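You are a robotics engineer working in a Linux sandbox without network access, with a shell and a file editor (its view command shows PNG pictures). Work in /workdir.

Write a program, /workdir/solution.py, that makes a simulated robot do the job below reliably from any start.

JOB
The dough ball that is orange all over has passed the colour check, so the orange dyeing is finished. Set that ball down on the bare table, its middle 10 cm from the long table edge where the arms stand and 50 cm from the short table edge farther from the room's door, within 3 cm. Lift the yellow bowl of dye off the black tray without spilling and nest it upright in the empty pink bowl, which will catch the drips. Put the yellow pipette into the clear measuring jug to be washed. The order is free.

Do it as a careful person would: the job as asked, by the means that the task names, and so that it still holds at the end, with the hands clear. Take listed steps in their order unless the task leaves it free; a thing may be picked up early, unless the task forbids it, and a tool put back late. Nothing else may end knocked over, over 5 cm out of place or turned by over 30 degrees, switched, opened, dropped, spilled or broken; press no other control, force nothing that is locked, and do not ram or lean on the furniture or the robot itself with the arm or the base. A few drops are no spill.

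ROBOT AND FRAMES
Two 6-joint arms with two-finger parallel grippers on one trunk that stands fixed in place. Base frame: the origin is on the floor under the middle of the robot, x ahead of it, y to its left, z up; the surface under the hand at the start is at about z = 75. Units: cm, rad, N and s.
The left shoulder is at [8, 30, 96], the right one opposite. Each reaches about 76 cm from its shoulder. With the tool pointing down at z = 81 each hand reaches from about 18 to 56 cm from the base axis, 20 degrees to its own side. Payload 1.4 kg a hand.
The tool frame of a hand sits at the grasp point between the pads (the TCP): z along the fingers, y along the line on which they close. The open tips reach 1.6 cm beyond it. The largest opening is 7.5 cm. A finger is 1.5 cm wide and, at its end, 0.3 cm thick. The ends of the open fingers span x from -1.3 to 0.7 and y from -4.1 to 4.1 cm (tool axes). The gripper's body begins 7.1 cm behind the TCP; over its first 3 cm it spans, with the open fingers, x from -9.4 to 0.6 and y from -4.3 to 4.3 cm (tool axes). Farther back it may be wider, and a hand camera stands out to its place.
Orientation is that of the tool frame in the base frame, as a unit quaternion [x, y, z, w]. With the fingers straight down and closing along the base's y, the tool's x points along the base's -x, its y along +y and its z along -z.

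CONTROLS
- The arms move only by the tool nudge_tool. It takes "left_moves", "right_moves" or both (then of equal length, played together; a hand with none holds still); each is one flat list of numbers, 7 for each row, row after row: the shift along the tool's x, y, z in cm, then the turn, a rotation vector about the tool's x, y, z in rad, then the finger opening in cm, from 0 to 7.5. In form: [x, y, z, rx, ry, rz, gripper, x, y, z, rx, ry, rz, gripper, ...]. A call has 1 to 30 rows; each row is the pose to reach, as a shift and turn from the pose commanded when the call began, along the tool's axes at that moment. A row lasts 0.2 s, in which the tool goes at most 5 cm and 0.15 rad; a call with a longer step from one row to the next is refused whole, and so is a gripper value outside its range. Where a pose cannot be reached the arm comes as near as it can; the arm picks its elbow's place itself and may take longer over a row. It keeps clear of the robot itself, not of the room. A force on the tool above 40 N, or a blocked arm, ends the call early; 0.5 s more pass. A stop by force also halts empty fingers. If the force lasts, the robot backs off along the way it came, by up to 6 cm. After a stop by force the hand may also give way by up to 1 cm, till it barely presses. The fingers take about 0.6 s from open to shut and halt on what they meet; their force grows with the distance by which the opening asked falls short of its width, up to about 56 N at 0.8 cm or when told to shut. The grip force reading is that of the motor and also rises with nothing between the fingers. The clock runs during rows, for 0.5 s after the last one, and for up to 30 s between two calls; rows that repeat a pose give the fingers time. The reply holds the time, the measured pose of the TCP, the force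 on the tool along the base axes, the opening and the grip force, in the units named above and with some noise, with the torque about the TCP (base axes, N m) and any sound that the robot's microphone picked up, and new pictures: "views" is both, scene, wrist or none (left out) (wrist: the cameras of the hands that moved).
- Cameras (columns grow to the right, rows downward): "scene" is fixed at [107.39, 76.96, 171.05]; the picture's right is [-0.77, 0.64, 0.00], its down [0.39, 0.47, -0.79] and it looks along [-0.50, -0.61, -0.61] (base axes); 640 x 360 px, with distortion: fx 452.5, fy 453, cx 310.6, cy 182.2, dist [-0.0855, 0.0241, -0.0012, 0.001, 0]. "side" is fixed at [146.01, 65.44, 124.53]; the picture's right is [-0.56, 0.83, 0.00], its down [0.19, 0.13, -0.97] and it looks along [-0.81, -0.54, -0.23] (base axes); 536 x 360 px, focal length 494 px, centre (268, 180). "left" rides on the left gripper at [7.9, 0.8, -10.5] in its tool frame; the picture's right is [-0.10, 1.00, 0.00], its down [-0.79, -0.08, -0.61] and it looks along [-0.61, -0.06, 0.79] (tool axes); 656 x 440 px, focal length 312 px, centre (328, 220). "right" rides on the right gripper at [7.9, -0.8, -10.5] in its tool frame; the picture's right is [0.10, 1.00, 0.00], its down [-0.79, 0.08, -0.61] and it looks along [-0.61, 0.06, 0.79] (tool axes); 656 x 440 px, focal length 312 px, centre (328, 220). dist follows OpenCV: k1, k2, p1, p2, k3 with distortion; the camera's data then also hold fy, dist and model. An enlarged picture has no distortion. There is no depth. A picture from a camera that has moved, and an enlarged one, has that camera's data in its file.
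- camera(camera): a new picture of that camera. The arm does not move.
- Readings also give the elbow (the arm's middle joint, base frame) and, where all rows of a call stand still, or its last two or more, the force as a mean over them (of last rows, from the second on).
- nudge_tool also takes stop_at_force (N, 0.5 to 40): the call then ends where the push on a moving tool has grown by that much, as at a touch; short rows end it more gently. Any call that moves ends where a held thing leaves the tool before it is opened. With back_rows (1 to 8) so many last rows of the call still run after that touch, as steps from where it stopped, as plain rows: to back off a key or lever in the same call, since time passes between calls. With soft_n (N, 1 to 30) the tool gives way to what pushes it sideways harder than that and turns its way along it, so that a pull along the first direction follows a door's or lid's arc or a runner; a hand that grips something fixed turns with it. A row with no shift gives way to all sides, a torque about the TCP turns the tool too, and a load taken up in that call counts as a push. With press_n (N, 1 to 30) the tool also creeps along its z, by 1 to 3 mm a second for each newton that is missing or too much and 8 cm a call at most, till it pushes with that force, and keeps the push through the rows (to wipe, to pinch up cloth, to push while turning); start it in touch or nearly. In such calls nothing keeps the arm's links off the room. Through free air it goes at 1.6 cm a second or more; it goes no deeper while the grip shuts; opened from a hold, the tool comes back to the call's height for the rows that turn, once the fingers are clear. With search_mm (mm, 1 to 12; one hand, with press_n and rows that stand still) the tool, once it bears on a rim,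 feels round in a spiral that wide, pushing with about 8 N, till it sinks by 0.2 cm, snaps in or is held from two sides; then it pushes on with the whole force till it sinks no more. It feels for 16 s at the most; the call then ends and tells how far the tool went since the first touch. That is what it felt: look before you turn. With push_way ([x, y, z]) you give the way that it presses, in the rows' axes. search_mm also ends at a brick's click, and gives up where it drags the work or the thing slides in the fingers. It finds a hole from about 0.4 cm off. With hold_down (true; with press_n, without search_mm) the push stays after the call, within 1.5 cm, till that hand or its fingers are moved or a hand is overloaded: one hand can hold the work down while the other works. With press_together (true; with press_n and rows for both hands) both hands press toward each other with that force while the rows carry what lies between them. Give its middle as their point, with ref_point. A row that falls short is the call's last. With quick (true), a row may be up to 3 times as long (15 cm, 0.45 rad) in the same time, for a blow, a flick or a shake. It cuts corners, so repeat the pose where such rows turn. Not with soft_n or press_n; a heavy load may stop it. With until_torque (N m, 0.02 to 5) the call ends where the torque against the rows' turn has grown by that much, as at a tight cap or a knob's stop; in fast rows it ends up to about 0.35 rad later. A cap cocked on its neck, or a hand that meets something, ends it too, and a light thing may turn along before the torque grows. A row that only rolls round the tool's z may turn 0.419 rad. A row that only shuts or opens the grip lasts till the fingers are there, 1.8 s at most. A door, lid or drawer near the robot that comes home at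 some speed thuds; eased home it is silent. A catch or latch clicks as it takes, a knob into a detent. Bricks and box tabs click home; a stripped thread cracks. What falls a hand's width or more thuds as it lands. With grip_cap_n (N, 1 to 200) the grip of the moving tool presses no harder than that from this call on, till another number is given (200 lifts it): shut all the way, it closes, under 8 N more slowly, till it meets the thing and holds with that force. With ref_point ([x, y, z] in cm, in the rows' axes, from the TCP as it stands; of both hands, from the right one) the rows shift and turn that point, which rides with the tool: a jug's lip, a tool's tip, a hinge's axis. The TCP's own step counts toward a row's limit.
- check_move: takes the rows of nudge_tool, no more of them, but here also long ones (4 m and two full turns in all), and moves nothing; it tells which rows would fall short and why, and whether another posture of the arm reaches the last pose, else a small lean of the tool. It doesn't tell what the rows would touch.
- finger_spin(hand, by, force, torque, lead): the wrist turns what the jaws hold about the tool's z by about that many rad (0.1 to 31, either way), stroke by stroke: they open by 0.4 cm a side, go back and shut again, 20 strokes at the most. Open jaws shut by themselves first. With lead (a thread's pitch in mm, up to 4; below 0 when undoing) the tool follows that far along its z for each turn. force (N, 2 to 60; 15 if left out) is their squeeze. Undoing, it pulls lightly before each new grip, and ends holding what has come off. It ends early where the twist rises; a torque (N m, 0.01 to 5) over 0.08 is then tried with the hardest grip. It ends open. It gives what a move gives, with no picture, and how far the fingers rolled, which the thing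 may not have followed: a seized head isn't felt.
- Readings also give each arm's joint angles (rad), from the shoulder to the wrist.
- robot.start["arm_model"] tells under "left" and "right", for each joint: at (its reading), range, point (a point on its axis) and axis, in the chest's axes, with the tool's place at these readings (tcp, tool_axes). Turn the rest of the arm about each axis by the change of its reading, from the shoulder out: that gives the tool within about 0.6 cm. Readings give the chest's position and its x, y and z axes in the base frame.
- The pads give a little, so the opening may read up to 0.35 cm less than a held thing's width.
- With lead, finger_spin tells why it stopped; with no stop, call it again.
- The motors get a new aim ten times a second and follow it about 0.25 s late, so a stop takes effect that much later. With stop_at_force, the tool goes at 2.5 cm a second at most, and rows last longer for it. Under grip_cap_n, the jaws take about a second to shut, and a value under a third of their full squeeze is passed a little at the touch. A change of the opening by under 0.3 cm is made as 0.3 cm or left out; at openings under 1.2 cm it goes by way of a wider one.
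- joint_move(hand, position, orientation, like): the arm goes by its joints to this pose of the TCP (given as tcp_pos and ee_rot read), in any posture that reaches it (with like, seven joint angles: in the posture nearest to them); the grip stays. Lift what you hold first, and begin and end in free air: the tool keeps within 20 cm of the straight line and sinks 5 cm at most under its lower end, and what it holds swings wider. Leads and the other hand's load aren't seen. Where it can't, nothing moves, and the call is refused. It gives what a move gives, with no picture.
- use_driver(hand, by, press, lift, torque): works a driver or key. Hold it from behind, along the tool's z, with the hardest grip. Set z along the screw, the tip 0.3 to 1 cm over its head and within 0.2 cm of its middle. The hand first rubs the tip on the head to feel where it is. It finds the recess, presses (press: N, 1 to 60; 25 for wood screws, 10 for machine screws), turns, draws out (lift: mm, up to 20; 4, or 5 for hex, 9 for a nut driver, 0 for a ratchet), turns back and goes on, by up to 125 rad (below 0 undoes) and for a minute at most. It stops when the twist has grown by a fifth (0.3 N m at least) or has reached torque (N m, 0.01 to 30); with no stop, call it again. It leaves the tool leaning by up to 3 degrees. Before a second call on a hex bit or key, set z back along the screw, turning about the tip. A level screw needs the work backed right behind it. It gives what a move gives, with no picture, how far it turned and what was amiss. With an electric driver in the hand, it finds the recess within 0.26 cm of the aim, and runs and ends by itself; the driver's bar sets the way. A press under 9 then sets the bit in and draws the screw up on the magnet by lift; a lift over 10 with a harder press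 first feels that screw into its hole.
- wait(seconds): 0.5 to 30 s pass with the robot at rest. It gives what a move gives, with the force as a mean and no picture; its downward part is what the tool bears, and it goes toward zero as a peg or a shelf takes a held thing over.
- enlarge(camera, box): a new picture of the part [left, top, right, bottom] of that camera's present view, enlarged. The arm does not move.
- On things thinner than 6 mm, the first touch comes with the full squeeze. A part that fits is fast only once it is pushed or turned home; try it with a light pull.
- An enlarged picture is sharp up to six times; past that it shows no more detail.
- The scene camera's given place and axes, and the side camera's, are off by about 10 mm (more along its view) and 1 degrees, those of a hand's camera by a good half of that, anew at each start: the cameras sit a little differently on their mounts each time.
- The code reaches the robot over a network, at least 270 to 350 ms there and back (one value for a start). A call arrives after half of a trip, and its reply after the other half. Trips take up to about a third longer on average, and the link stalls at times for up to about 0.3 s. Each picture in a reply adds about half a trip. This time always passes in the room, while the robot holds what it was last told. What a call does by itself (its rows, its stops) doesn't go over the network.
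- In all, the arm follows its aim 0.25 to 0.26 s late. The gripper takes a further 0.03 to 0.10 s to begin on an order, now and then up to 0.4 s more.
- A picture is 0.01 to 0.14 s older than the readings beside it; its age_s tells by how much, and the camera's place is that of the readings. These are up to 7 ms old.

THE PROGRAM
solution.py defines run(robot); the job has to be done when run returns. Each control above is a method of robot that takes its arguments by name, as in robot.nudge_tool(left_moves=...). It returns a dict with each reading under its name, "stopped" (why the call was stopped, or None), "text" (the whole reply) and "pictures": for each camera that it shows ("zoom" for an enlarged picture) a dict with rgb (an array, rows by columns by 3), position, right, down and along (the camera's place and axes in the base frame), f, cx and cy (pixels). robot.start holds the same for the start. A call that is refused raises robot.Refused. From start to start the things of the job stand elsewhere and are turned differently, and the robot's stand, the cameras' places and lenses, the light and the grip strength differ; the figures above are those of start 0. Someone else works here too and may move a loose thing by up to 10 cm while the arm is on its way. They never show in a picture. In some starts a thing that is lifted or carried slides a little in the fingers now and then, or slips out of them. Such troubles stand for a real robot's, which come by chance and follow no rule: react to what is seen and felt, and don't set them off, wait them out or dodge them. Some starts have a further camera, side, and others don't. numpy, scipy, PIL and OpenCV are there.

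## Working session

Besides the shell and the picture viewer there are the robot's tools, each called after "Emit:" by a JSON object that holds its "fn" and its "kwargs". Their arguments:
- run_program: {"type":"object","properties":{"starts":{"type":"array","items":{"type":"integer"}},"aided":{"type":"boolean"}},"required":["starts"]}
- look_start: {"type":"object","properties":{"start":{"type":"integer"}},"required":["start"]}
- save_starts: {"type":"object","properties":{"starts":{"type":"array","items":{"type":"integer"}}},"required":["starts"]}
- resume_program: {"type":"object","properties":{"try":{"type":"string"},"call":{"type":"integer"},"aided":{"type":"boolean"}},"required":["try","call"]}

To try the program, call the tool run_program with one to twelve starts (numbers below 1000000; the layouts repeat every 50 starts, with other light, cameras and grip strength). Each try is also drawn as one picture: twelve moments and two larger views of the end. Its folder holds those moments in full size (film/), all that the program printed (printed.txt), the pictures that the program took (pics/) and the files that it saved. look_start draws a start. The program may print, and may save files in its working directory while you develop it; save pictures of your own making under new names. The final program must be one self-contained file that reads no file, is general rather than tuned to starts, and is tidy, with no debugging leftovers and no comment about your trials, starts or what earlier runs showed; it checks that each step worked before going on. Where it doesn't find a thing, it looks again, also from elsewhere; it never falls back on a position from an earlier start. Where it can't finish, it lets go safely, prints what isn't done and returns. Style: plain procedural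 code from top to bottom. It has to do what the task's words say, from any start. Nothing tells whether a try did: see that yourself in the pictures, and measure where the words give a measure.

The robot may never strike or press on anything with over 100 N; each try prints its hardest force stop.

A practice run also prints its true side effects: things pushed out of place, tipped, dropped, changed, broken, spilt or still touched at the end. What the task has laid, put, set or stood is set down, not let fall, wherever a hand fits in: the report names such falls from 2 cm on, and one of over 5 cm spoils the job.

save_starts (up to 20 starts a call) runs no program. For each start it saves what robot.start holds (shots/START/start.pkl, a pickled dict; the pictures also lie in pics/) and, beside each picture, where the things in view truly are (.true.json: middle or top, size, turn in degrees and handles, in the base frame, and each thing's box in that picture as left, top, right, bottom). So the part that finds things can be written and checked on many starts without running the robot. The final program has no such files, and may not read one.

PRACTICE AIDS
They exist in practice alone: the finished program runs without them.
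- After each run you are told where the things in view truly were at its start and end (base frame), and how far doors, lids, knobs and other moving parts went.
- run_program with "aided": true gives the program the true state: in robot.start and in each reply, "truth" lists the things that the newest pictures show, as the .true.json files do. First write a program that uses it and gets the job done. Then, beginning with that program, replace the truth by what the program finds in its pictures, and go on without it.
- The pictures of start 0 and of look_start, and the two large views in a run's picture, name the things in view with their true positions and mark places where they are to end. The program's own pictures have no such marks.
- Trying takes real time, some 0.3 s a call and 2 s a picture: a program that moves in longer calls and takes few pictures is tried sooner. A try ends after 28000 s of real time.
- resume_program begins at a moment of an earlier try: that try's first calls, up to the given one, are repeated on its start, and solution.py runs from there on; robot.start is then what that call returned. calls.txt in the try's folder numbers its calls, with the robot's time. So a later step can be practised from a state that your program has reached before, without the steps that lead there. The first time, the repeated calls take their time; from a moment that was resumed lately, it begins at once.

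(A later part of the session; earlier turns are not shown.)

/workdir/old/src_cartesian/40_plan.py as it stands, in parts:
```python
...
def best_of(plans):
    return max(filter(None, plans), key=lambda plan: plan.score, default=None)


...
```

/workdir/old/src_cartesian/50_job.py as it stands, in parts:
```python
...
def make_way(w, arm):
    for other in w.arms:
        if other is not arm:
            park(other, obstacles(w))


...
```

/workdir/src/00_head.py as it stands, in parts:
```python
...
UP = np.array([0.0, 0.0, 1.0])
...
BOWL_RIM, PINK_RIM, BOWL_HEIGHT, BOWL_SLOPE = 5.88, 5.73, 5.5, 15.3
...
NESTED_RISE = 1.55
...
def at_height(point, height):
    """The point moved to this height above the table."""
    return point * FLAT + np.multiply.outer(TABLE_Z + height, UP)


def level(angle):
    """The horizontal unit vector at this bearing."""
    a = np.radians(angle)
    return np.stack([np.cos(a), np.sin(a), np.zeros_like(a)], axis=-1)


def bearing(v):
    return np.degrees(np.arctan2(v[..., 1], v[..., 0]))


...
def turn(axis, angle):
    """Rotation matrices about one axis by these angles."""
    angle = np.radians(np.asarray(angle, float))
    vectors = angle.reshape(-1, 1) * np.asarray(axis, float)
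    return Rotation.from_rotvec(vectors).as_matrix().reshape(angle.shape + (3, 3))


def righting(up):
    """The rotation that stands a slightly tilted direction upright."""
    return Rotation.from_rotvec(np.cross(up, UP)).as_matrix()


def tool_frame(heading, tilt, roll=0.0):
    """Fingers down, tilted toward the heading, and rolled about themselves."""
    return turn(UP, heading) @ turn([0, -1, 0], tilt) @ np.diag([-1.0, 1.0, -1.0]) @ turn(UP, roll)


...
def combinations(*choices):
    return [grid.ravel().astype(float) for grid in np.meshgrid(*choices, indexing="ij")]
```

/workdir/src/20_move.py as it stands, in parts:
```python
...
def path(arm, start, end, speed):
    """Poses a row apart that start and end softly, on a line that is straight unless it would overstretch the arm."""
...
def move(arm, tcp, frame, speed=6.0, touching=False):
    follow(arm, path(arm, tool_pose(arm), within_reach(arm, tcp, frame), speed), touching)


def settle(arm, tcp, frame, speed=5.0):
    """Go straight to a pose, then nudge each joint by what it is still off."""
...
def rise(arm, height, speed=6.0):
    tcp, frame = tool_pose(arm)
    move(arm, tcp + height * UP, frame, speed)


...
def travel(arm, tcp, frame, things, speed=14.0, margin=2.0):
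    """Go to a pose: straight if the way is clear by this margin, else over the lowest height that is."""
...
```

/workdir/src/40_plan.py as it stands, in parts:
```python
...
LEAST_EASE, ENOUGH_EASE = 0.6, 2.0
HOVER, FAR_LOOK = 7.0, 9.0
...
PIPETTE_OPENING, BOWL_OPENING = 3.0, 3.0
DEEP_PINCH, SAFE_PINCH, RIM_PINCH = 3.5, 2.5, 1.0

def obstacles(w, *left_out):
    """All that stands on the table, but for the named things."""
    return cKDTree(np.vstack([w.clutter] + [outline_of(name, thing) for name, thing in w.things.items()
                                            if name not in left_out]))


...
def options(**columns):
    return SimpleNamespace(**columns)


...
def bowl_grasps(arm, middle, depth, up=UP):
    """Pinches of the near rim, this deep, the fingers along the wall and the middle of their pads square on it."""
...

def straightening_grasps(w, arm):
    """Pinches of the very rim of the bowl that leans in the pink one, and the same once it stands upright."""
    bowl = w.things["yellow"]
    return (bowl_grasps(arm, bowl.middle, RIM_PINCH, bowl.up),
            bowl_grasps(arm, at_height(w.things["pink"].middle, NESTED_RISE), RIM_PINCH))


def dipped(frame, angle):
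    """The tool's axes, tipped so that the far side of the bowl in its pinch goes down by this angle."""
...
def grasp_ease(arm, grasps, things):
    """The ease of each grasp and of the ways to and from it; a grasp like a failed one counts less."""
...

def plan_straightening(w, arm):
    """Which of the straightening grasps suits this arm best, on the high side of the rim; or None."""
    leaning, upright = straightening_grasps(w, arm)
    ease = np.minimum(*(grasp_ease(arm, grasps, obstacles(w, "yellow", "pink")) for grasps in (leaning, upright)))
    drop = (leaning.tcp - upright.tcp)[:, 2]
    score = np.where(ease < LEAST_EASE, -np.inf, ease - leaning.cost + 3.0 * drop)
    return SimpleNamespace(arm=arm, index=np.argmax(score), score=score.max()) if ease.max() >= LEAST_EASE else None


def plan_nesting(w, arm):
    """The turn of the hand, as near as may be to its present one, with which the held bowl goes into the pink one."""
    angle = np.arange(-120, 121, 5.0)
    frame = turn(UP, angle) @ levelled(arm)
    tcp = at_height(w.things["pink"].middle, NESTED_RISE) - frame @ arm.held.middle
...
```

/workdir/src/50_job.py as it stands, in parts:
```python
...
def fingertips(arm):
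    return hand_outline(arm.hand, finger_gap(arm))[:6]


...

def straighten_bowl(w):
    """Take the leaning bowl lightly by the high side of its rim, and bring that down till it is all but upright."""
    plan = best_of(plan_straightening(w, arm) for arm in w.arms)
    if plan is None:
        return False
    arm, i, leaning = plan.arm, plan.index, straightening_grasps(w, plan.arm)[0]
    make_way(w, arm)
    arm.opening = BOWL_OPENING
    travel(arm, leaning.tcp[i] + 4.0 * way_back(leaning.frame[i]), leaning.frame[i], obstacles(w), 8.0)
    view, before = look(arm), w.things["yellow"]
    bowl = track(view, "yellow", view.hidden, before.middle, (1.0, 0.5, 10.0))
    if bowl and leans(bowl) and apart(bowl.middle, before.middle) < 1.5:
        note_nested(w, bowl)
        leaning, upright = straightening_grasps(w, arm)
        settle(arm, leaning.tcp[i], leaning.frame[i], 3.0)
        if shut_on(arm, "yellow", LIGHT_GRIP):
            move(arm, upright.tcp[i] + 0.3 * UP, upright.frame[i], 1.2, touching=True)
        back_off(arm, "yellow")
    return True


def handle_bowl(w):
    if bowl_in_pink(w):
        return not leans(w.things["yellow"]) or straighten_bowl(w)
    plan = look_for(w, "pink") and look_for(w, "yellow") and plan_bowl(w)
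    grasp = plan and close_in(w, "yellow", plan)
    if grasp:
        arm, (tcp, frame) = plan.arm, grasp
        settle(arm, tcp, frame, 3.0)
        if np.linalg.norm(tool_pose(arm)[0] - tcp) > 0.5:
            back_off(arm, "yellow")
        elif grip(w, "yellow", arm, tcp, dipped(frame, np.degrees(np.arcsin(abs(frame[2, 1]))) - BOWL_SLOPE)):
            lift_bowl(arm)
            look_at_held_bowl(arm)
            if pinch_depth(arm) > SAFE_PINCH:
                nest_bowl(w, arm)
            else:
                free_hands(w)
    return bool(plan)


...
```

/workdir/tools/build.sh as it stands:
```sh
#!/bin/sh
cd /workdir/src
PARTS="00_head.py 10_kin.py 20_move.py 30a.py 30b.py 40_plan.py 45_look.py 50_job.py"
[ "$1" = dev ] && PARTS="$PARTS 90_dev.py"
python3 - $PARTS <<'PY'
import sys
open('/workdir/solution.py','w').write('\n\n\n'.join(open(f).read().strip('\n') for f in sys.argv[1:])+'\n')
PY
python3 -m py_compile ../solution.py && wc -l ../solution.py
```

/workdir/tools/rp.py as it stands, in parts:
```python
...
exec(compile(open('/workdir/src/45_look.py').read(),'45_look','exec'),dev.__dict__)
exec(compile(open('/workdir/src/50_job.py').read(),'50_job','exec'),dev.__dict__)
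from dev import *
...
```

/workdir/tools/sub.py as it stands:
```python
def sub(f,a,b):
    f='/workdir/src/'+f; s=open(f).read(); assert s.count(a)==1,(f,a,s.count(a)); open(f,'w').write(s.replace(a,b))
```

```bash
cd /workdir && cat tools/resume.py tools/inlog.py tools/show.sh; sed -n '/^160 /,/^167 /p' runs/050_start157/log.txt; sed -n 150,170p runs/050_start157/calls.txt | cut -c1-200; cat exps/seat.py | head -60
```

```text
# usage: resume.py checkpoint-name finish(0/1) RUN... ; builds solution.py that goes on from that checkpoint of whichever run is resumed
import sys,glob,base64,os,re,pickle,zlib
os.system('/workdir/tools/build.sh dev >/dev/null'); S={}
for run in sys.argv[3:]:
    f=sorted(glob.glob('/workdir/runs/%s/cp_%s_*.pkl'%(run,sys.argv[1])),key=lambda s:int(re.findall(r'\d+',s)[-1]))[0]
    w,a,st,n=pickle.load(open(f,'rb')); w.clutter=w.clutter.round(2)
    t=float([l.split()[1] for l in open('/workdir/runs/%s/calls.txt'%run) if l.split()[0]==str(n)][0])
    S[t]=base64.b64encode(zlib.compress(pickle.dumps((w,a,st,n)))); print(run,'call',n,t)
s=open('/workdir/solution.py').read().replace('STATE = None','STATE = (%r, %r, %r)'%(sys.argv[1],S,sys.argv[2]=='1'))
open('/workdir/solution.py','w').write(s); print(len(s))
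import sys,re,glob,numpy as np
def vec(s): return np.array([float(x) for x in s.split()])
KEY=sys.argv[1]
for d in sorted(x for a in sys.argv[2:] for x in glob.glob('/workdir/runs/%s*'%a)):
    T={}; out=[]; on=False; prev=None
    for l in open(d+'/log.txt'):
        m=re.match(r'(\d+) \S+ [lr] (\S+) \d+ \[(.*?)\] .* gap (\S+) (\S+)',l)
        if m:
            now=KEY in m[2]
            if now and not on: out=['%s_%s #%s'%(d.split('/')[-1][:3],d.split('start')[1],m[1]),'Y%.1f t%s'%(T['yellow'][0][2],T['yellow'][2] or 0)]; prev=None
            if on and not now: print(' '.join(out))
            on=now
            if on:
                tail=m[2].split(KEY)[1].replace('>release_bowl','').replace('>shut_on',''); k={'>move':'mv','>set_fingers':'f%s/%.0f'%(m[4],float(m[5])),'>back_off>set_fingers':'open','>back_off>move':'back'}.get(tail,'')
                if k and k!=prev and not (k[0]=='f' and float(m[4])>0.95): out.append('|'+k)
                prev=k
        m=re.match(r'\s+TRUE (yellow|pink) \[(.*?)\] (\S+) ?(\S*)',l)
        if m:
            c=vec(m[2]); old=T.get(m[1]); T[m[1]]=(c,float(m[3]),m[4])
            if on and old:
                dy=(float(m[3])-old[1]+180)%360-180; dd=np.linalg.norm((c-old[0])[:2])
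                out.append('Y%.1f t%s'%(c[2],m[4] or 0) if m[1]=='yellow' else 'P(%.1f%s%s)'%(dd,' y%+.0f'%dy if abs(dy)>3 else '',' t'+m[4] if m[4] else ''))
#!/bin/sh
awk -v a=$2 -v b=$3 '/^[0-9]/{n=$1} n>=a && n<=b' /workdir/runs/$1/log.txt | sed -E 's/_run>//; s/handle_bowl>//; s/straighten_bowl/ST/; s/set_fingers/sf/; s/release_bowl/rel/; s/<lambda>>//; s/<genexpr>>//' | grep -v -E "PLAN_STR.*None${4:-|sf 1 }" | cut -c1-${W:-160}
160 458.6 l handle_bowl>straighten_bowl>settle>settle>move 13 [47.7 40.1 84.2] D44.1 t8 r-24 F [1 0 2] gap 2.89 0.0  
         settled [0.04 0.16 0.01] 0.3 at [47.51 39.74 84.34]
161 460.1 l handle_bowl>straighten_bowl>shut_on>set_fingers 1 [47.7 40.1 84.2] D44.1 t8 r-24 F [-1  0  2] gap 2.46 0.2  
162 461.6 l handle_bowl>straighten_bowl>shut_on>set_fingers 1 [47.7 40.1 84.1] D44.1 t8 r-24 F [-2 -1  0] gap 2.07 0.2  
163 463.3 l handle_bowl>straighten_bowl>shut_on>set_fingers 1 [47.6 40.  83.8] D43.9 t8 r-24 F [0 0 0] gap 1.68 0.1  
164 464.3 l handle_bowl>straighten_bowl>shut_on>set_fingers 1 [47.6 40.  83.8] D43.9 t8 r-24 F [0 0 1] gap 1.29 0.1  
165 465.3 l handle_bowl>straighten_bowl>shut_on>set_fingers 1 [47.6 40.  83.8] D43.9 t8 r-24 F [-2 -1  0] gap 0.94 0.0  
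      TRUE yellow [51.3 35.6 79.9] 109.0 5
      TRUE pink [51.3 35.5 78.4] 109.0 5
166 467.9 l handle_bowl>straighten_bowl>shut_on>set_fingers 8 [47.5 39.9 83.8] D43.9 t8 r-24 F [-5 -1  1] gap 0.0 45.3  
      TRUE yellow [51.8 36.1 79.3] 128.0 
      TRUE pink [51.9 36.1 77.7] 128.0 
167 470.0 l handle_bowl>straighten_bowl>back_off>set_fingers 5 [47.5 40.  83.8] D43.9 t8 r-24 F [-4 -1  0] gap 3.0 0.1  
150 435.1 s nudge_tool
151 437.2 s nudge_tool
152 440.2 s nudge_tool
153 443.1 s nudge_tool
154 447.1 s nudge_tool
155 447.5 s camera
156 449.4 s nudge_tool
157 449.8 s camera
158 454.6 s nudge_tool
159 454.9 s camera
160 458.6 s nudge_tool
161 460.1 s nudge_tool
162 461.6 s nudge_tool
163 463.3 s nudge_tool
164 464.3 s nudge_tool
165 465.3 s nudge_tool
166 467.9 s nudge_tool
167 470.0 s nudge_tool
168 473.0 s nudge_tool
169 475.8 s nudge_tool
170 479.6 s nudge_tool

def seat(w, arm, upright, shift=0.068, margin=0.3):
    inward = unit(upright[2, 1] * upright[:, 1] * FLAT)
    for dip in range(MOST_DIP + 1):
        tcp, frame = over_pink(w, arm, dipped(upright, dip), NESTED_RISE + RISE_PER_DIP * dip)
        tcp -= shift * dip * inward
        lack = TABLE_Z + BOWL_HEIGHT + margin - (tcp + hand_outline(arm.hand, arm.held.gap)[:6] @ frame.T)[:, 2].min()
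        if lack <= 0:
            break
    SPY.say('   dip', dip, 'lack', float(lack))
    move(arm, tcp + max(lack, 0.0) * UP, frame, 2.0, touching=True)
    arm.held, arm.sag = None, np.zeros(6)
    return tcp + max(lack, 0.0) * UP, frame, inward
```

```bash
cd /workdir && python3 tools/inlog.py straighten_bowl 04 | cut -c1-200
```

```text
040_68 #165 Y80.5 t14 |f0.31/8 P(0.3) |mv Y79.8 t4 Y79.3 t0 |f0.5/0 |open |back
041_101 #138 Y80.6 t15 |f0.49/8 |mv Y80.1 t9 Y79.5 t2 |f0.49/0 Y79.3 t0 P(0.4) |open |back
041_101 #264 Y80.6 t15 |f0.87/0 |f0.46/7 Y80.6 t14 |mv Y80.0 t7 P(0.3 y+4) Y79.4 t1 |f0.52/0 |open |back
041_102 #86 Y80.6 t13 |f0.38/6 Y80.5 t13 P(0.3 y-5 t1) |mv Y79.9 t6 Y79.3 t0 |f0.53/0 |open |back
041_103 #81 Y80.6 t16 |f0.92/0 |f0.51/7 Y80.6 t15 P(0.4 y+5 t2) |mv Y80.2 t9 Y79.5 t2 |f0.73/0 Y79.3 t0 |open |back
041_103 #151 Y80.5 t14 |f0.89/0 Y79.3 t0 |f0.0/38 |mv Y79.3 t1 |f0.19/0 Y79.3 t0 P(1.1) |open Y79.6 t5 P(0.7 t5) |back Y79.3 t0 P(0.3)
041_103 #222 Y80.6 t14 |f0.41/6 Y80.4 t13 P(0.5) |mv Y79.8 t5 Y79.5 t1 |f0.62/0 |open |back
041_103 #294 Y80.4 t13 |f0.46/4 |mv Y79.8 t5 P(0.4) Y79.5 t2 |f0.7/0 |open |back
041_104 #105 Y80.6 t16 |f0.36/7 Y80.5 t14 |mv Y80.1 t9 Y79.4 t1 |f0.46/0 |open |back
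041_104 #180 Y80.6 t15 |f0.79/0 Y79.3 t0 P(0.6) |f0.0/44 |mv |f0.2/0 Y79.3 t0 P(0.9) |open Y79.5 t3 P(0.7 t3) |back Y79.3 t0 P(0.3)
041_104 #363 Y80.5 t13 |f0.7/0 |f0.46/6 Y80.4 t13 |mv Y79.9 t5 P(0.3 y+9) Y79.3 t0 |f0.68/0 |open |back
041_106 #157 Y80.5 t13 |f0.92/0 |f0.39/8 Y80.3 t12 P(0.4 y+9) |mv Y79.8 t5 Y79.5 t2 |f0.57/0 |open |back
041_118 #97 Y80.5 t13 |f0.35/9 |mv Y79.5 t2 |f0.51/0 |open |back
041_118 #168 Y80.5 t14 |f0.49/4 |mv Y79.9 t6 Y79.5 t2 P(0.3) |f0.54/0 |open |back
041_125 #81 Y80.6 t14 |f0.4/5 Y80.5 t14 |mv Y80.0 t7 Y79.7 t4 P(0.3) |f0.6/0 Y79.3 t0 |open |back
041_125 #153 Y80.6 t14 |f0.48/4 Y80.5 t13 P(0.5 y+6) |mv Y80.0 t5 Y79.7 t2 |f0.55/0 |open |back
041_125 #231 Y80.5 t15 |f0.47/4 |mv Y79.8 t5 Y79.4 t1 |f0.55/0 |open Y79.3 t0 P(0.9) |back
041_125 #357 Y80.6 t13 |f0.51/8 Y80.5 t12 P(0.3 t1) |mv Y80.0 t5 Y79.7 t2 |f0.59/0 |open |back
041_129 #196 Y80.2 t10 Y79.3 t0 P(2.8 y-14) |f0.0/15 |mv |f0.19/0 |open |back
041_129 #267 Y80.5 t12 |f0.92/0 |f0.43/8 Y80.3 t13 P(0.4 y+9 t6) |mv Y79.9 t7 P(0.1) Y79.6 t3 |f0.59/0 Y79.3 t0 P(0.5) |open |back
041_135 #99 Y80.5 t14 |f0.49/8 |mv Y80.0 t7 Y79.4 t1 |f0.72/0 P(0.3) |open |back
041_135 #280 Y80.7 t15 |f0.91/0 |f0.49/7 |mv Y80.0 t7 P(0.3 y-4) Y79.6 t2 |f0.61/0 Y79.3 t0 |open |back
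041_135 #351 Y80.5 t13 |f0.49/6 |mv Y80.0 t3 Y81.3 t30 P(1.6)
041_135 #371 Y81.3 t30 |f0.91/0 |f0.42/8 Y82.0 t17 |mv Y80.6 t10 P(0.3) Y81.1 t13 P(0.6 y-18 t2) Y80.7 t11 P(0.9 y-7) |f0.61/0 |open Y80.6 t7 P(1.1 y+6 t7) |back Y81.6 t36 P(2.9 y-5)
041_135 #444 Y81.5 t37 |f0.49/2 Y81.7 t33 |mv Y81.3 t28 P(0.3) Y80.8 t19 P(0.3) Y80.0 t8 P(0.3) |f0.57/0 Y79.5 t2 |open |back
042_105 #98 Y80.6 t15 |f0.93/0 |f0.45/8 |mv Y80.0 t7 Y79.5 t2 P(0.3) |f0.45/8 |f0.51/0 Y79.3 t0 P(0.3) |open |back
042_105 #214 Y80.3 t12 |f0.45/7 P(0.3 y+9) |mv Y79.6 t3 |f0.46/7 |f0.46/6 |f0.53/0 Y79.3 t0 |f0.82/0 |open |back
042_107 #100 Y80.4 t13 |f0.94/0 |f0.44/8 |mv Y79.7 t3 Y79.4 t1 |f0.46/6 |f0.53/0 |open |back
042_107 #285 Y80.1 t8 |f0.5/4 P(0.4 t3) |mv Y79.5 t1 |f0.5/4 |f0.5/5 |open |back
042_107 #415 Y80.4 t12 |f0.88/0 |f0.36/9 |mv Y79.6 t2 |f0.36/6 |f0.44/0 Y79.3 t0 |open |back
042_107 #553 Y80.4 t12 |f0.46/3 |mv Y79.7 t3 P(0.4) |f0.46/3 |f0.46/4 |open Y79.3 t0 |back
042_108 #98 Y80.5 t14 |f0.48/4 |mv Y79.8 t5 Y79.4 t1 |f0.48/4 |open |back
042_108 #175 Y80.5 t13 |f0.42/8 P(0.3) |mv Y79.8 t4 Y79.4 t0 |f0.42/7 |f0.43/5 |f0.46/0 |f0.7/0 |open |back
042_108 #250 Y80.6 t14 |f0.45/6 |mv Y80.0 t6 Y79.5 t2 P(0.4 y+4) |f0.45/5 |f0.48/0 |open |back
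042_108 #511 Y80.5 t14 |f0.8/0 |f0.43/5 |mv Y79.9 t6 P(0.3) Y79.3 t0 |f0.34/5 |f0.48/0 P(0.3 y+8) |open Y82.5 t77 P(0.9) |back Y81.8 t44
042_108 #538 Y81.8 t44 Y82.1 t6 P(0.1 y-13 t7) Y79.3 t0 P(2.9 y-97) Y80.3 t2 P(0.6) Y79.3 t0 P(1.0) Y80.9 t7 P(7.7 y-31) Y2.8 t1 P(210.1 y-143 t90) |f0.0/18 |open |back
042_110 #96 Y80.6 t14 |f0.89/0 |f0.33/8 |mv Y79.9 t5 Y79.5 t1 |f0.33/8 |f0.33/4 |open |back
042_110 #175 Y80.5 t14 |f0.48/7 Y80.2 t10 |mv Y79.4 t1 |f0.48/7 |f0.48/6 |f0.55/0 |f0.89/0 |open |back
042_110 #253 Y80.7 t15 |f0.44/9 |mv Y80.2 t7 P(0.4) Y79.8 t2 |f0.44/8 |f0.52/0 Y79.6 t0 P(0.3) |open |back
042_112 #83 Y80.6 t15 |f0.9/0 |f0.51/7 P(0.3 t1) |mv Y79.9 t6 Y79.4 t1 |f0.51/7 |f0.59/0 |open |back
042_112 #157 Y80.5 t14 |f0.35/8 P(0.3) |mv Y79.6 t3 Y79.3 t0 |f0.35/8 |f0.35/6 |f0.39/0 |f0.62/0 |open |back
042_112 #288 Y80.6 t15 |f0.35/6 |mv Y79.8 t5 Y79.3 t0 |f0.35/6 |f0.35/5 |f0.35/3 |f0.7/0 |open |back
042_112 #365 Y80.6 t14 |f0.86/0 |f0.47/6 P(0.3 y-4) |mv Y79.8 t6 Y79.3 t0 |f0.47/7 |f0.51/1 |open |back
042_112 #443 Y80.7 t15 |f0.47/9 P(0.3) |mv Y80.0 t5 Y79.5 t0 |f0.47/7 |f0.47/5 |f0.55/0 |f0.7/0 |open |back
042_112 #519 Y80.5 t11 |f0.47/4 |mv Y79.6 t0 |f0.47/4 |open |back
042_112 #594 Y80.5 t12 |f0.82/0 |f0.43/5 |mv Y79.9 t4 Y79.6 t1 |f0.43/4 |f0.82/0 |open |back
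042_112 #670 Y80.7 t15 |f0.9/0 Y79.3 t0 P(2.1 y-6) |f0.0/44 |f0.0/45 |f0.0/44 |open |back
042_113 #139 Y80.4 t12 |f0.94/0 |f0.47/7 |mv Y79.7 t4 P(0.3) |f0.47/6 Y79.4 t1 |f0.54/0 |f0.86/0 |open |back
042_113 #217 Y80.7 t15 |f0.86/0 |f0.43/8 |mv Y80.2 t7 Y79.7 t1 |f0.43/8 |f0.5/0 |open |back
043_100 #129 Y80.4 t13 |f0.7/0 Y79.3 t0 P(3.3) |f0.0/40 |open |back
043_100 #145 Y79.3 t0 |f0.47/4 |mv Y79.5 t3 P(0.8 t3) |open Y79.3 t0 P(1.8 y+7) |back
043_111 #128 Y80.5 t14 |f0.88/0 |f0.38/7 |mv Y80.0 t8 P(0.4) Y79.6 t3 |open |back
043_115 #109 Y80.6 t14 |f0.52/8 |mv Y80.0 t6 P(0.3) Y79.7 t2 |open Y79.4 t0 |back
043_116 #131 Y80.7 t16 |f0.36/8 |mv Y80.3 t8 Y79.8 t2 P(0.4) |open |back
043_119 #130 Y80.6 t14 |f0.0/11 Y79.3 t0 P(1.6 y-12) |open |back
043_123 #130 Y80.4 t11 |f0.38/7 |mv Y79.8 t4 P(0.4) |open Y79.3 t0 |back
043_124 #133 Y80.6 t14 |f0.39/8 |mv Y79.9 t5 Y79.5 t0 |open |backTraceback (most recent call last):
  File "/workdir/tools/inlog.py", line 6, in <module>
    for l in open(d+'/log.txt'):
             ~~~~^^^^^^^^^^^^^^
FileNotFoundError: [Errno 2] No such file or directory: '/workdir/runs/044_start100/log.txt'
```

```bash
cd /workdir && cat > tools/touch.py <<'EOF'
import sys,re,glob,numpy as np
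def vec(s): return np.array([float(x) for x in s.split()])
for f in sorted(x for a in sys.argv[1:] for x in glob.glob('/workdir/runs/%s*/log.txt'%a)):
    T={};on=False;rows=[]
    L=open(f).read().split('\n'); ev=None
    for l in L:
        m=re.match(r'(\d+) \S+ [lr] (\S+) \d+ \[(.*?)\] .* gap (\S+) (\S+)',l)
        if m:
            closing='straighten' in m[2] and 'set_fingers' in m[2] and 'back_off' not in m[2] and 'release' not in m[2]
            if closing and ev is None and not on:
                ev=dict(n=m[1],T=dict(T),tcp0=last,steps=[])
            if ev is not None and not closing:
                a=ev['T']; out=(ev['tcp0']-a['yellow'][0])*[1,1,0]; out/=np.linalg.norm(out)
                d=T['pink'][0]-a['pink'][0]; dy=T['yellow'][0]-a['yellow'][0]; da=last-ev['tcp0']
                print(f.split('/')[-2][:3],f.split('start')[1][:3],ev['n'],'t%s z%.1f'%(a['yellow'][2],a['yellow'][0][2]),'rel%3.0f'%((a['yellow'][1]-a['pink'][1])%20),'pink out %+.1f'%(d@out),'yel out %+.1f dz %+.1f'%(dy@out,dy[2]),'arm out %+.1f dz %+.1f'%(da@out,da[2]),'r %.2f h %.1f'%(np.linalg.norm((ev['tcp0']-a['yellow'][0])[:2]),ev['tcp0'][2]-a['yellow'][0][2]),'FALL' if dy[2]<-0.55 else '')
                ev=None; on=True
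            if 'straighten' not in m[2]: on=False
            last=vec(m[3])
        m=re.match(r'\s+TRUE (yellow|pink) \[(.*?)\] (\S+) ?(\S*)',l)
        if m: T[m[1]]=(vec(m[2]),float(m[3]),m[4])
EOF
python3 tools/touch.py 04 05 | awk '!/out \+0.0 yel out \+0.0|out -0.0 yel out -0.0|out \+0.0 yel out -0.0/'
```

```text
040 68/ 168 t14 z80.5 rel  3 pink out -0.3 yel out +0.0 dz +0.0 arm out +0.1 dz -0.2 r 4.94 h 4.1 
041 101 267 t15 z80.6 rel  3 pink out +0.0 yel out -0.3 dz +0.0 arm out -0.1 dz -0.3 r 4.69 h 4.4 
041 102 89 t13 z80.6 rel 10 pink out -0.2 yel out -0.2 dz -0.1 arm out -0.1 dz -0.2 r 4.98 h 4.3 
041 103 84 t16 z80.6 rel  1 pink out +0.2 yel out +0.1 dz +0.0 arm out +0.1 dz -0.2 r 4.81 h 4.2 
041 103 154 t14 z80.5 rel 16 pink out +0.0 yel out -0.4 dz -1.2 arm out +0.1 dz -0.4 r 4.90 h 4.1 FALL
041 103 225 t14 z80.6 rel 14 pink out +0.1 yel out +0.1 dz -0.2 arm out +0.0 dz -0.1 r 5.02 h 3.8 
041 104 108 t16 z80.6 rel 17 pink out +0.0 yel out -0.3 dz -0.1 arm out -0.2 dz -0.2 r 4.88 h 4.2 
041 104 183 t15 z80.6 rel 19 pink out -0.2 yel out -0.4 dz -1.3 arm out +0.0 dz -0.2 r 5.05 h 4.1 FALL
041 106 160 t13 z80.5 rel  2 pink out -0.0 yel out -0.1 dz -0.2 arm out +0.1 dz -0.2 r 4.88 h 3.9 
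041 125 84 t14 z80.6 rel 16 pink out +0.0 yel out -0.1 dz -0.1 arm out -0.1 dz -0.1 r 4.69 h 3.8 
041 125 360 t13 z80.6 rel 10 pink out -0.1 yel out +0.0 dz -0.1 arm out +0.1 dz -0.4 r 4.80 h 3.9 
041 129 199 t10 z80.2 rel  0 pink out -2.8 yel out -2.9 dz -0.9 arm out +0.1 dz -0.2 r 4.62 h 4.3 FALL
041 129 270 t12 z80.5 rel  4 pink out +0.2 yel out -0.2 dz -0.2 arm out +0.0 dz -0.2 r 4.62 h 3.9 
041 135 375 t30 z81.3 rel  3 pink out +0.0 yel out -0.6 dz +0.7 arm out +0.1 dz -0.2 r 4.79 h 4.4 
041 135 447 t37 z81.5 rel  4 pink out +0.0 yel out +0.1 dz +0.2 arm out +0.1 dz -0.1 r 3.04 h 5.4 
042 105 219 t12 z80.3 rel  8 pink out -0.1 yel out +0.0 dz +0.0 arm out +0.0 dz -0.2 r 5.06 h 4.0 
042 107 288 t8 z80.1 rel  0 pink out +0.3 yel out +0.0 dz +0.0 arm out +0.1 dz -0.3 r 5.26 h 3.5 
042 108 178 t13 z80.5 rel 16 pink out +0.1 yel out +0.0 dz +0.0 arm out +0.1 dz +0.0 r 4.96 h 4.1 
042 108 543 t z79.3 rel  0 pink out -162.7 yel out +10.6 dz -76.5 arm out +0.1 dz -0.2 r 7.14 h 5.1 FALL
042 110 178 t14 z80.5 rel  0 pink out +0.0 yel out -0.1 dz -0.3 arm out +0.1 dz -0.3 r 4.99 h 4.1 
042 112 86 t15 z80.6 rel 18 pink out +0.2 yel out +0.0 dz +0.0 arm out +0.1 dz -0.2 r 4.88 h 4.1 
042 112 160 t14 z80.5 rel  1 pink out +0.3 yel out +0.0 dz +0.0 arm out +0.1 dz -0.1 r 4.97 h 4.2 
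042 112 369 t14 z80.6 rel 17 pink out +0.3 yel out +0.0 dz +0.0 arm out +0.1 dz -0.1 r 4.89 h 4.2 
042 112 446 t15 z80.7 rel 13 pink out +0.3 yel out +0.0 dz +0.0 arm out +0.1 dz -0.1 r 4.86 h 4.2 
042 112 673 t15 z80.7 rel  5 pink out -2.0 yel out -2.3 dz -1.4 arm out +0.0 dz -0.2 r 4.92 h 3.9 FALL
043 100 132 t13 z80.4 rel  0 pink out -3.2 yel out -3.5 dz -1.1 arm out +0.1 dz -0.3 r 5.27 h 4.1 FALL
043 119 133 t14 z80.6 rel 15 pink out -1.6 yel out -1.6 dz -1.3 arm out +0.1 dz -0.4 r 5.37 h 4.2 FALL
045 131 163 t9 z80.3 rel 10 pink out -0.3 yel out -0.2 dz +0.0 arm out +0.0 dz -0.2 r 5.19 h 3.7 
045 137 162 t16 z80.6 rel 19 pink out +0.3 yel out +0.0 dz +0.0 arm out +0.1 dz -0.2 r 4.60 h 4.3 
045 139 160 t13 z80.7 rel  3 pink out +0.0 yel out -0.2 dz -0.2 arm out +0.0 dz +0.0 r 4.99 h 4.1 
046 163 131 t14 z80.5 rel 19 pink out -0.1 yel out +0.0 dz +0.0 arm out +0.0 dz -0.2 r 5.32 h 4.0 
046 175 135 t14 z80.6 rel 15 pink out +0.3 yel out +0.3 dz -0.1 arm out +0.1 dz -0.2 r 5.04 h 3.9 
048 218 154 t15 z80.6 rel  3 pink out -0.1 yel out -0.0 dz -0.2 arm out +0.1 dz -0.4 r 4.90 h 4.4 
048 229 115 t13 z80.4 rel  1 pink out +0.0 yel out -0.3 dz -1.1 arm out +0.1 dz -0.4 r 4.94 h 4.5 FALL
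050 133 150 t14 z80.5 rel  1 pink out +0.4 yel out +0.0 dz +0.0 arm out -0.0 dz +0.1 r 5.11 h 4.2 
050 157 161 t10 z80.6 rel 15 pink out -0.3 yel out -0.5 dz -1.3 arm out -0.0 dz -0.4 r 5.20 h 3.6 FALL
050 216 132 t15 z80.7 rel  7 pink out +0.3 yel out +0.0 dz +0.0 arm out +0.1 dz +0.0 r 5.31 h 4.3 
050 219 139 t13 z80.6 rel 16 pink out -0.3 yel out -0.3 dz -0.8 arm out +0.0 dz -0.1 r 5.37 h 3.6 FALL
```

```bash
cd /workdir && for f in exps/v0.py exps/v1.py exps/vA.py exps/vB.py exps/vC.py; do echo "## $f"; cat $f; done; ls runs | sed 's/_start.*//' | uniq -c | tr '\n' ' '; python3 tools/inlog.py let_bowl_in 048 049 050 | cut -c1-170
```

```text
## exps/v0.py

## exps/v1.py
def release_bowl(arm):
    set_fingers(arm, 0.0, 4, grip_cap_n=LIGHT_GRIP)
    if SPY.k % 2: set_fingers(arm, 0.0, 4, grip_cap_n=1.0)
    g = finger_gap(arm)
    set_fingers(arm, g + 0.03, 3)
    if SPY.k % 2: set_fingers(arm, g + 0.35, 2)
    back_off(arm, "yellow")
## exps/vA.py
SEAT = seat
def RELEASE(w, arm):
    set_fingers(arm, 0.0, 4, grip_cap_n=4.0)
    for opening in (1.3, 2.0): set_fingers(arm, opening, 2)
## exps/vB.py
SEAT = seat
def RELEASE(w, arm):
    set_fingers(arm, 0.0, 4, grip_cap_n=4.0)
    set_fingers(arm, 4.0, 4)
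## exps/vC.py
def SEAT(w, arm, upright):
    inward = unit(upright[2, 1] * upright[:, 1] * FLAT)
    for dip in range(15):
        tcp, frame = over_pink(w, arm, dipped(upright, dip), NESTED_RISE + RISE_PER_DIP * dip)
        tcp -= 0.068 * dip * inward
        lack = TABLE_Z + BOWL_HEIGHT + 0.3 - (tcp + hand_outline(arm.hand, arm.held.gap)[:6] @ frame.T)[:, 2].min()
        if lack <= 0:
            break
    move(arm, tcp, frame, 2.0, touching=True)
    move(arm, tcp - 0.3 * UP - 0.6 * arm.sag[:3], Rotation.from_rotvec(-0.6 * arm.sag[3:]).as_matrix() @ frame, 1.5, touching=True)
    arm.held, arm.sag = None, np.zeros(6)
    w.things["yellow"] = new_thing(at_height(w.things["pink"].middle, NESTED_RISE))
    w.dip = dip
    return dip, lack, inward
def RELEASE(w, arm):
    set_fingers(arm, 0.0, 4, grip_cap_n=4.0)
    set_fingers(arm, finger_gap(arm) + 0.15, 2)
    set_fingers(arm, 3.0, 3)
      1 003       2 004       1 005       2 006       2 007       8 008       2 009       1 010       8 011      12 012      12 013       1 014      12 015      12 016       1 017       1 018       1 019       1 020       1 021       1 022       1 023       1 024       1 025       1 026       1 027      12 028       1 029       1 030       1 031      12 032       1 033       1 034       1 035       4 036       1 037       6 038       1 039       1 040      10 041       8 042      12 043       1 044       8 045      12 046       1 047      12 048       8 049       8 050 048_156 #137 Y82.3 t1 |mv Y80.9 t14 Y80.5 t14 |f0.48/8 |open |back
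048_157 #141 Y82.3 t1 |mv Y80.2 t6 |f0.43/6 |open Y79.5 t0 |back
048_201 #123 Y82.6 t1 |mv Y81.0 t14 Y80.6 t14 P(0.3) |f0.49/8 |open |back
048_202 #123 Y82.5 t0 |mv Y81.0 t12 Y80.6 t13 |f0.66/6 |open Y79.4 t0 |back
048_203 #101 Y82.7 t1 |mv Y81.6 t16 Y80.8 t19 P(0.5) |f0.52/7 |open |back
048_204 #101 Y82.8 t1 |mv Y81.1 t12 Y80.4 t13 P(0.5) |f0.47/6 |open Y79.3 t0 |back
048_206 #139 Y82.1 t1 |mv Y80.8 t13 Y80.4 t13 |f0.59/6 |open Y79.3 t0 P(0.3) |back
048_208 #116 Y82.5 t1 |mv Y81.2 t14 Y80.5 t15 P(0.5) |f0.54/8 |open Y79.3 t0 P(0.3) |back
048_212 #121 Y82.3 t1 |mv Y80.7 t13 P(0.3) |f0.48/9 Y80.5 t13 |open |back
048_218 #140 Y82.4 t1 |mv Y81.0 t14 Y80.6 t15 |f0.55/8 |open |back
048_222 #115 Y82.5 t1 |mv Y81.1 t13 Y80.6 t13 |f0.57/8 |open |back
048_229 #101 Y82.7 t0 |mv Y81.1 t12 Y80.4 t13 P(0.5) |f0.56/6 |open |back
049_104 #100 Y82.5 t1 |mv Y80.7 t9 Y80.2 t9 |f0.46/8 |open Y79.3 t0 |back
049_11 #115 Y82.7 t2 |mv Y80.7 t8 Y80.1 t8 P(0.5 t1) |f0.38/8 |open |back
049_127 #133 Y82.7 t1 |mv Y81.0 t10 Y80.4 t10 |f0.49/6 |open |back
049_27 #137 Y82.6 t1 |mv Y81.3 t13 Y80.7 t15 |f0.51/9 |open Y79.3 t0 |back
049_28 #117 Y82.6 t1 |mv Y80.9 t13 Y80.5 t13 P(0.3) |f0.51/6 |open |back
049_32 #102 Y82.3 t1 |mv Y80.8 t13 Y80.4 t13 |f0.48/8 |open |back
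049_38 #136 Y82.2 t2 |mv Y80.8 t14 P(0.3) |f0.47/7 |open |back
050_127 #136 Y82.5 t1 |mv Y80.9 t11 Y80.4 t11 |f0.53/7 |open Y79.3 t0 |back
050_133 #135 Y82.5 t1 |mv Y81.2 t14 Y80.5 t14 |f0.48/8 |open |back
050_157 #148 Y82.1 t1 |mv Y80.6 t10 P(0.3 y+9) |f0.55/7 |open |back
050_164 #118 Y82.5 t1 |mv Y81.4 t14 Y80.6 t16 |f0.57/8 |open Y79.3 t0 |back
050_213 #118 Y82.8 t2 |mv Y81.6 t15 Y80.7 t17 P(0.3) |f0.48/8 |open Y79.3 t0 |back
050_216 #118 Y83.0 t1 |mv Y81.7 t14 Y80.7 t15 |f0.62/7 |open |back
050_219 #125 Y82.1 t2 |mv Y80.9 t13 Y80.6 t13 |f0.42/8 |open |back
050_225 #121 Y82.5 t0 |mv Y81.0 t15 Y80.6 t15 P(0.4) |f0.6/8 |open |back
```

```bash
cd /workdir && mkdir -p old/v050 && cp src/* old/v050/ && cat tools/sub.py && python3 - <<'EOF'
import sys; sys.path.insert(0,'tools')
from sub import sub
sub('40_plan.py','''def straightening_grasps(w, arm):
    """Pinches of the very rim of the bowl that leans in the pink one, and the same once it stands upright."""
    bowl = w.things["yellow"]
    return (bowl_grasps(arm, bowl.middle, RIM_PINCH, bowl.up),
            bowl_grasps(arm, at_height(w.things["pink"].middle, NESTED_RISE), RIM_PINCH))


''','')
sub('40_plan.py','''def plan_straightening(w, arm):
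    """Which of the straightening grasps suits this arm best, on the high side of the rim; or None."""
    leaning, upright = straightening_grasps(w, arm)
    ease = np.minimum(*(grasp_ease(arm, grasps, obstacles(w, "yellow", "pink")) for grasps in (leaning, upright)))
    drop = (leaning.tcp - upright.tcp)[:, 2]
    score = np.where(ease < LEAST_EASE, -np.inf, ease - leaning.cost + 3.0 * drop)
    return SimpleNamespace(arm=arm, index=np.argmax(score), score=score.max()) if ease.max() >= LEAST_EASE else None
''','''def plan_straightening(w, arm):
    """Where the shut fingertips meet the high rim of the bowl that leans in the pink one, and where that rim belongs."""
    bowl, high = w.things["yellow"], bearing(-w.things["yellow"].up)
    flip, swerve, tilt, lean = combinations([0, 180], np.arange(-40, 41, 20), np.arange(-20, 21, 10), np.arange(-30, 31, 10))
    frame = tool_frame(high + flip + swerve, tilt) @ turn([1, 0, 0], lean)
    rim, tips = BOWL_HEIGHT * UP + (BOWL_RIM - 0.15) * level(high), frame @ [-0.15, 0.0, 1.6]
    raised = bowl.middle + rim @ righting(bowl.up) - tips
    seated = at_height(w.things["pink"].middle, NESTED_RISE) + rim - tips
    ease = grasp_ease(arm, options(tcp=seated, frame=frame, opening=0.0), obstacles(w, "yellow", "pink"))
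    score = np.where(ease < LEAST_EASE, -np.inf, ease - 0.03 * abs(tilt) - 0.015 * abs(lean) - 0.01 * abs(swerve))
    i = np.argmax(score)
    return SimpleNamespace(arm=arm, raised=raised[i], seated=seated[i], frame=frame[i], score=score[i]) if ease[i] >= LEAST_EASE else None
''')
sub('40_plan.py','DEEP_PINCH, SAFE_PINCH, RIM_PINCH = 3.5, 2.5, 1.0','DEEP_PINCH, SAFE_PINCH = 3.5, 2.5')
s=open('src/50_job.py').read()
a=s.index('def straighten_bowl'); b=s.index('def handle_bowl')
s=s[:a]+'''def straighten_bowl(w):
    """Press the high side of the leaning bowl's rim gently down with the fingertips."""
    plan = best_of(plan_straightening(w, arm) for arm in w.arms)
    if plan:
        arm = plan.arm
        make_way(w, arm)
        arm.opening = 0.0
        travel(arm, plan.raised + 4.0 * UP, plan.frame, obstacles(w), 8.0)
        settle(arm, plan.raised + 1.0 * UP, plan.frame, 3.0)
        move(arm, plan.seated, plan.frame, 1.2, touching=True)
        rise(arm, HOVER)
    return plan is not None


'''+s[b:]
open('src/50_job.py','w').write(s)
EOF
sed -i 's/\[-1\]))\[0\]$/[-1]))[int(os.environ.get("K",0))]/' tools/resume.py && grep -n 'environ' tools/resume.py
K=1 python3 tools/resume.py handle_bowl 0 050_start157 050_start133 050_start216 050_start219 050_start225 048_start229 048_start218 048_start203
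```

```text
def sub(f,a,b):
    f='/workdir/src/'+f; s=open(f).read(); assert s.count(a)==1,(f,a,s.count(a)); open(f,'w').write(s.replace(a,b))
5:    f=sorted(glob.glob('/workdir/runs/%s/cp_%s_*.pkl'%(run,sys.argv[1])),key=lambda s:int(re.findall(r'\d+',s)[-1]))[int(os.environ.get("K",0))]
050_start157 call 155 447.5
050_start133 call 143 410.4
050_start216 call 126 378.2
050_start219 call 133 396.9
050_start225 call 129 377.2
048_start229 call 109 333.2
048_start218 call 148 445.5
048_start203 call 109 336.6
714435
```

Emit:
{"fn": "resume_program", "kwargs": {"try": "050_start157", "call": 155, "aided": true}}

```text
start 157: the program ran to its end; ended at 470 s after 7 calls; force stops 0; side effects: none; picture: runs/051_start157/film.png
truly, at the start (base frame, cm): all-orange dough ball middle [68.0, 20.0, 77.7], turned 90.0 degrees; craft table middle [107.0, 20.0, 37.5], turned 90.0 degrees; plastic bowl middle [71.0, 9.0, 78.0], turned 90.0 degrees; plastic bowl middle [51.1, 36.1, 77.7], turned 87.0 degrees; yellow pipette middle [53.3, -3.6, 75.5], turned -88.0 degrees; measuring jug middle [70.5, -20.0, 82.2], turned 0.0 degrees; scrap of dried leaf middle [55.8, 18.2, 75.2], turned 90.0 degrees; yellow pipette bulb middle [53.8, -9.0, 75.7], slid to -0.0 (shut 0.0, open 0.6); dark dried chickpea middle [56.3, 9.8, 75.3], turned 90.0 degrees; dark dried chickpea middle [55.1, 7.9, 75.4], turned 90.0 degrees; steel mixing bowl middle [62.0, -54.0, 80.2], turned 90.0 degrees; orange-dotted dough ball middle [75.5, 22.0, 77.4], turned 90.0 degrees; lid middle [52.5, 67.0, 86.1], turned 98.0 degrees; dye bottle middle [52.5, 67.0, 80.8], turned 98.0 degrees; orange-flecked dough ball middle [77.5, 13.2, 77.4], turned 90.0 degrees; split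 dough ball middle [82.1, 28.1, 77.4], turned 90.0 degrees
truly, at the end (base frame, cm): all-orange dough ball middle [55.5, -21.8, 77.4], turned 60.0 degrees; craft table middle [107.0, 20.0, 37.5], turned 90.0 degrees; plastic bowl middle [50.9, 35.9, 79.3], turned 97.0 degrees; plastic bowl middle [50.9, 35.9, 77.7], turned 97.0 degrees; yellow pipette middle [72.1, -19.4, 82.5], turned -172.0 degrees; measuring jug middle [70.5, -20.0, 82.2], turned 0.0 degrees; lid middle [52.5, 67.0, 86.1], turned 98.0 degrees; dye bottle middle [52.5, 67.0, 80.8], turned 98.0 degrees; scrap of dried leaf middle [55.8, 18.2, 75.2], turned 90.0 degrees; lid middle [53.7, 73.8, 86.1], turned 80.0 degrees; dye bottle middle [53.7, 73.8, 80.8], turned 80.0 degrees; orange-dotted dough ball middle [75.5, 22.0, 77.4], turned 90.0 degrees; dark dried chickpea middle [55.1, 7.9, 75.4], turned 90.0 degrees; plastic bowl middle [68.5, 70.0, 77.7], turned 90.0 degrees; split dough ball middle [82.1, 28.1, 77.4], turned 90.0 degrees; steel mixing bowl middle [62.0, -54.0, 80.2], turned 90.0 degrees
truly, parts that move: yellow pipette bulb slides from 0 (shut) to 6 (open) mm: -0 at the start, -0 to -0 on the way, -0 at the end; kitchen scale tare button slides from 0 (shut) to 2 (open) mm: -0 at the start, -0 to -0 on the way, -0 at the end
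```

Emit:
{"fn": "resume_program", "kwargs": {"try": "050_start219", "call": 133, "aided": true}}

```text
start 219: the program ran to its end; ended at 416 s after 6 calls; force stops 0; side effects: none; picture: runs/052_start219/film.png
truly, at the start (base frame, cm): all-orange dough ball middle [58.0, 20.0, 77.7], turned 90.0 degrees; craft table middle [97.0, 20.0, 37.5], turned 90.0 degrees; plastic bowl middle [61.0, 9.0, 78.0], turned 90.0 degrees; plastic bowl middle [40.5, 28.0, 77.7], turned -23.0 degrees; yellow pipette middle [45.9, -8.7, 75.5], turned 105.0 degrees; measuring jug middle [60.5, -20.0, 82.2], turned 0.0 degrees; scrap of dried leaf middle [45.8, 18.2, 75.2], turned 90.0 degrees; dark dried chickpea middle [46.3, 9.8, 75.3], turned 90.0 degrees; dark dried chickpea middle [45.1, 7.9, 75.4], turned 90.0 degrees; steel mixing bowl middle [52.0, -54.0, 80.2], turned 90.0 degrees; orange-dotted dough ball middle [65.5, 22.0, 77.4], turned 90.0 degrees; yellow pipette bulb middle [44.1, -3.6, 75.7], slid to -0.0 (shut 0.0, open 0.6); dark dried chickpea middle [54.4, -4.1, 75.4], turned 90.0 degrees; split dough ball middle [72.1, 28.1, 77.4], turned 90.0 degrees; orange-flecked dough ball middle [67.5, 13.2, 77.4], turned 90.0 degrees; kitchen scale middle [72.0, -34.5, 75.9], turned 94.0 degrees
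truly, at the end (base frame, cm): all-orange dough ball middle [45.4, -22.0, 77.4], turned 44.0 degrees; craft table middle [97.0, 20.0, 37.5], turned 90.0 degrees; plastic bowl middle [40.6, 27.7, 79.3], turned 99.0 degrees; plastic bowl middle [40.6, 27.7, 77.7], turned -21.0 degrees; yellow pipette middle [60.7, -19.3, 82.0], turned -172.0 degrees; measuring jug middle [60.5, -20.0, 82.2], turned 0.0 degrees; scrap of dried leaf middle [45.8, 18.2, 75.2], turned 90.0 degrees; dark dried chickpea middle [45.1, 7.9, 75.4], turned 90.0 degrees; steel mixing bowl middle [52.0, -54.0, 80.2], turned 90.0 degrees; orange-dotted dough ball middle [65.5, 22.0, 77.4], turned 90.0 degrees; lid middle [42.5, 67.0, 86.1], turned 98.0 degrees; dye bottle middle [42.5, 67.0, 80.8], turned 98.0 degrees; split dough ball middle [72.1, 28.1, 77.4], turned 90.0 degrees; orange-flecked dough ball middle [67.9, 13.4, 77.4], turned 85.0 degrees; blue-patched dough ball middle [72.3, 14.9, 77.5], turned 91.0 degrees; lid middle [43.7, 73.8, 86.1], turned 80.0 degrees
truly, parts that move: yellow pipette bulb slides from 0 (shut) to 6 (open) mm: -0 at the start, -0 to -0 on the way, -0 at the end; kitchen scale tare button slides from 0 (shut) to 2 (open) mm: -0 at the start, -0 to -0 on the way, -0 at the end
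```

Emit:
{"fn": "resume_program", "kwargs": {"try": "048_start203", "call": 109, "aided": true}}

```text
start 203: the program ran to its end; ended at 360 s after 7 calls; force stops 0; side effects: none; picture: runs/053_start203/film.png
truly, at the start (base frame, cm): all-orange dough ball middle [63.0, 20.0, 77.7], turned 90.0 degrees; craft table middle [102.0, 20.0, 37.5], turned 90.0 degrees; plastic bowl middle [66.0, 9.0, 78.0], turned 90.0 degrees; plastic bowl middle [46.1, 34.8, 77.7], turned 89.0 degrees; yellow pipette middle [42.1, -6.1, 75.5], turned 84.0 degrees; measuring jug middle [65.5, -20.0, 82.2], turned 0.0 degrees; scrap of dried leaf middle [50.8, 18.2, 75.2], turned 90.0 degrees; dark dried chickpea middle [51.3, 9.8, 75.3], turned 90.0 degrees; dark dried chickpea middle [50.1, 7.9, 75.4], turned 90.0 degrees; steel mixing bowl middle [57.0, -54.0, 80.2], turned 90.0 degrees; yellow pipette bulb middle [42.3, -0.7, 75.7], slid to -0.0 (shut 0.0, open 0.6); orange-dotted dough ball middle [70.5, 22.0, 77.4], turned 90.0 degrees; dark dried chickpea middle [59.4, -4.1, 75.4], turned 90.0 degrees; orange-flecked dough ball middle [72.5, 13.2, 77.4], turned 90.0 degrees; split dough ball middle [77.1, 28.1, 77.4], turned 90.0 degrees; kitchen scale middle [77.0, -34.5, 75.9], turned 94.0 degrees
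truly, at the end (base frame, cm): all-orange dough ball middle [50.5, -22.1, 77.4], turned 45.0 degrees; craft table middle [102.0, 20.0, 37.5], turned 90.0 degrees; plastic bowl middle [46.0, 34.4, 79.3], turned 86.0 degrees; plastic bowl middle [46.0, 34.4, 77.7], turned 86.0 degrees; yellow pipette middle [65.5, -19.1, 81.9], turned -170.0 degrees; measuring jug middle [65.5, -20.0, 82.2], turned 0.0 degrees; scrap of dried leaf middle [50.8, 18.2, 75.2], turned 90.0 degrees; lid middle [47.5, 67.0, 86.1], turned 98.0 degrees; dye bottle middle [47.5, 67.0, 80.8], turned 98.0 degrees; orange-dotted dough ball middle [70.5, 22.0, 77.4], turned 90.0 degrees; dark dried chickpea middle [50.1, 7.9, 75.4], turned 90.0 degrees; steel mixing bowl middle [57.0, -54.0, 80.2], turned 90.0 degrees; dye bottle middle [48.7, 73.8, 80.8], turned 80.0 degrees; split dough ball middle [77.1, 28.1, 77.4], turned 90.0 degrees; plastic bowl middle [63.5, 70.0, 77.7], turned 90.0 degrees; orange-flecked dough ball middle [72.5, 13.2, 77.4], turned 90.0 degrees
truly, parts that move: yellow pipette bulb slides from 0 (shut) to 6 (open) mm: -0 at the start, -0 to -0 on the way, -0 at the end; kitchen scale tare button slides from 0 (shut) to 2 (open) mm: -0 at the start, -0 to -0 on the way, -0 at the end
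```

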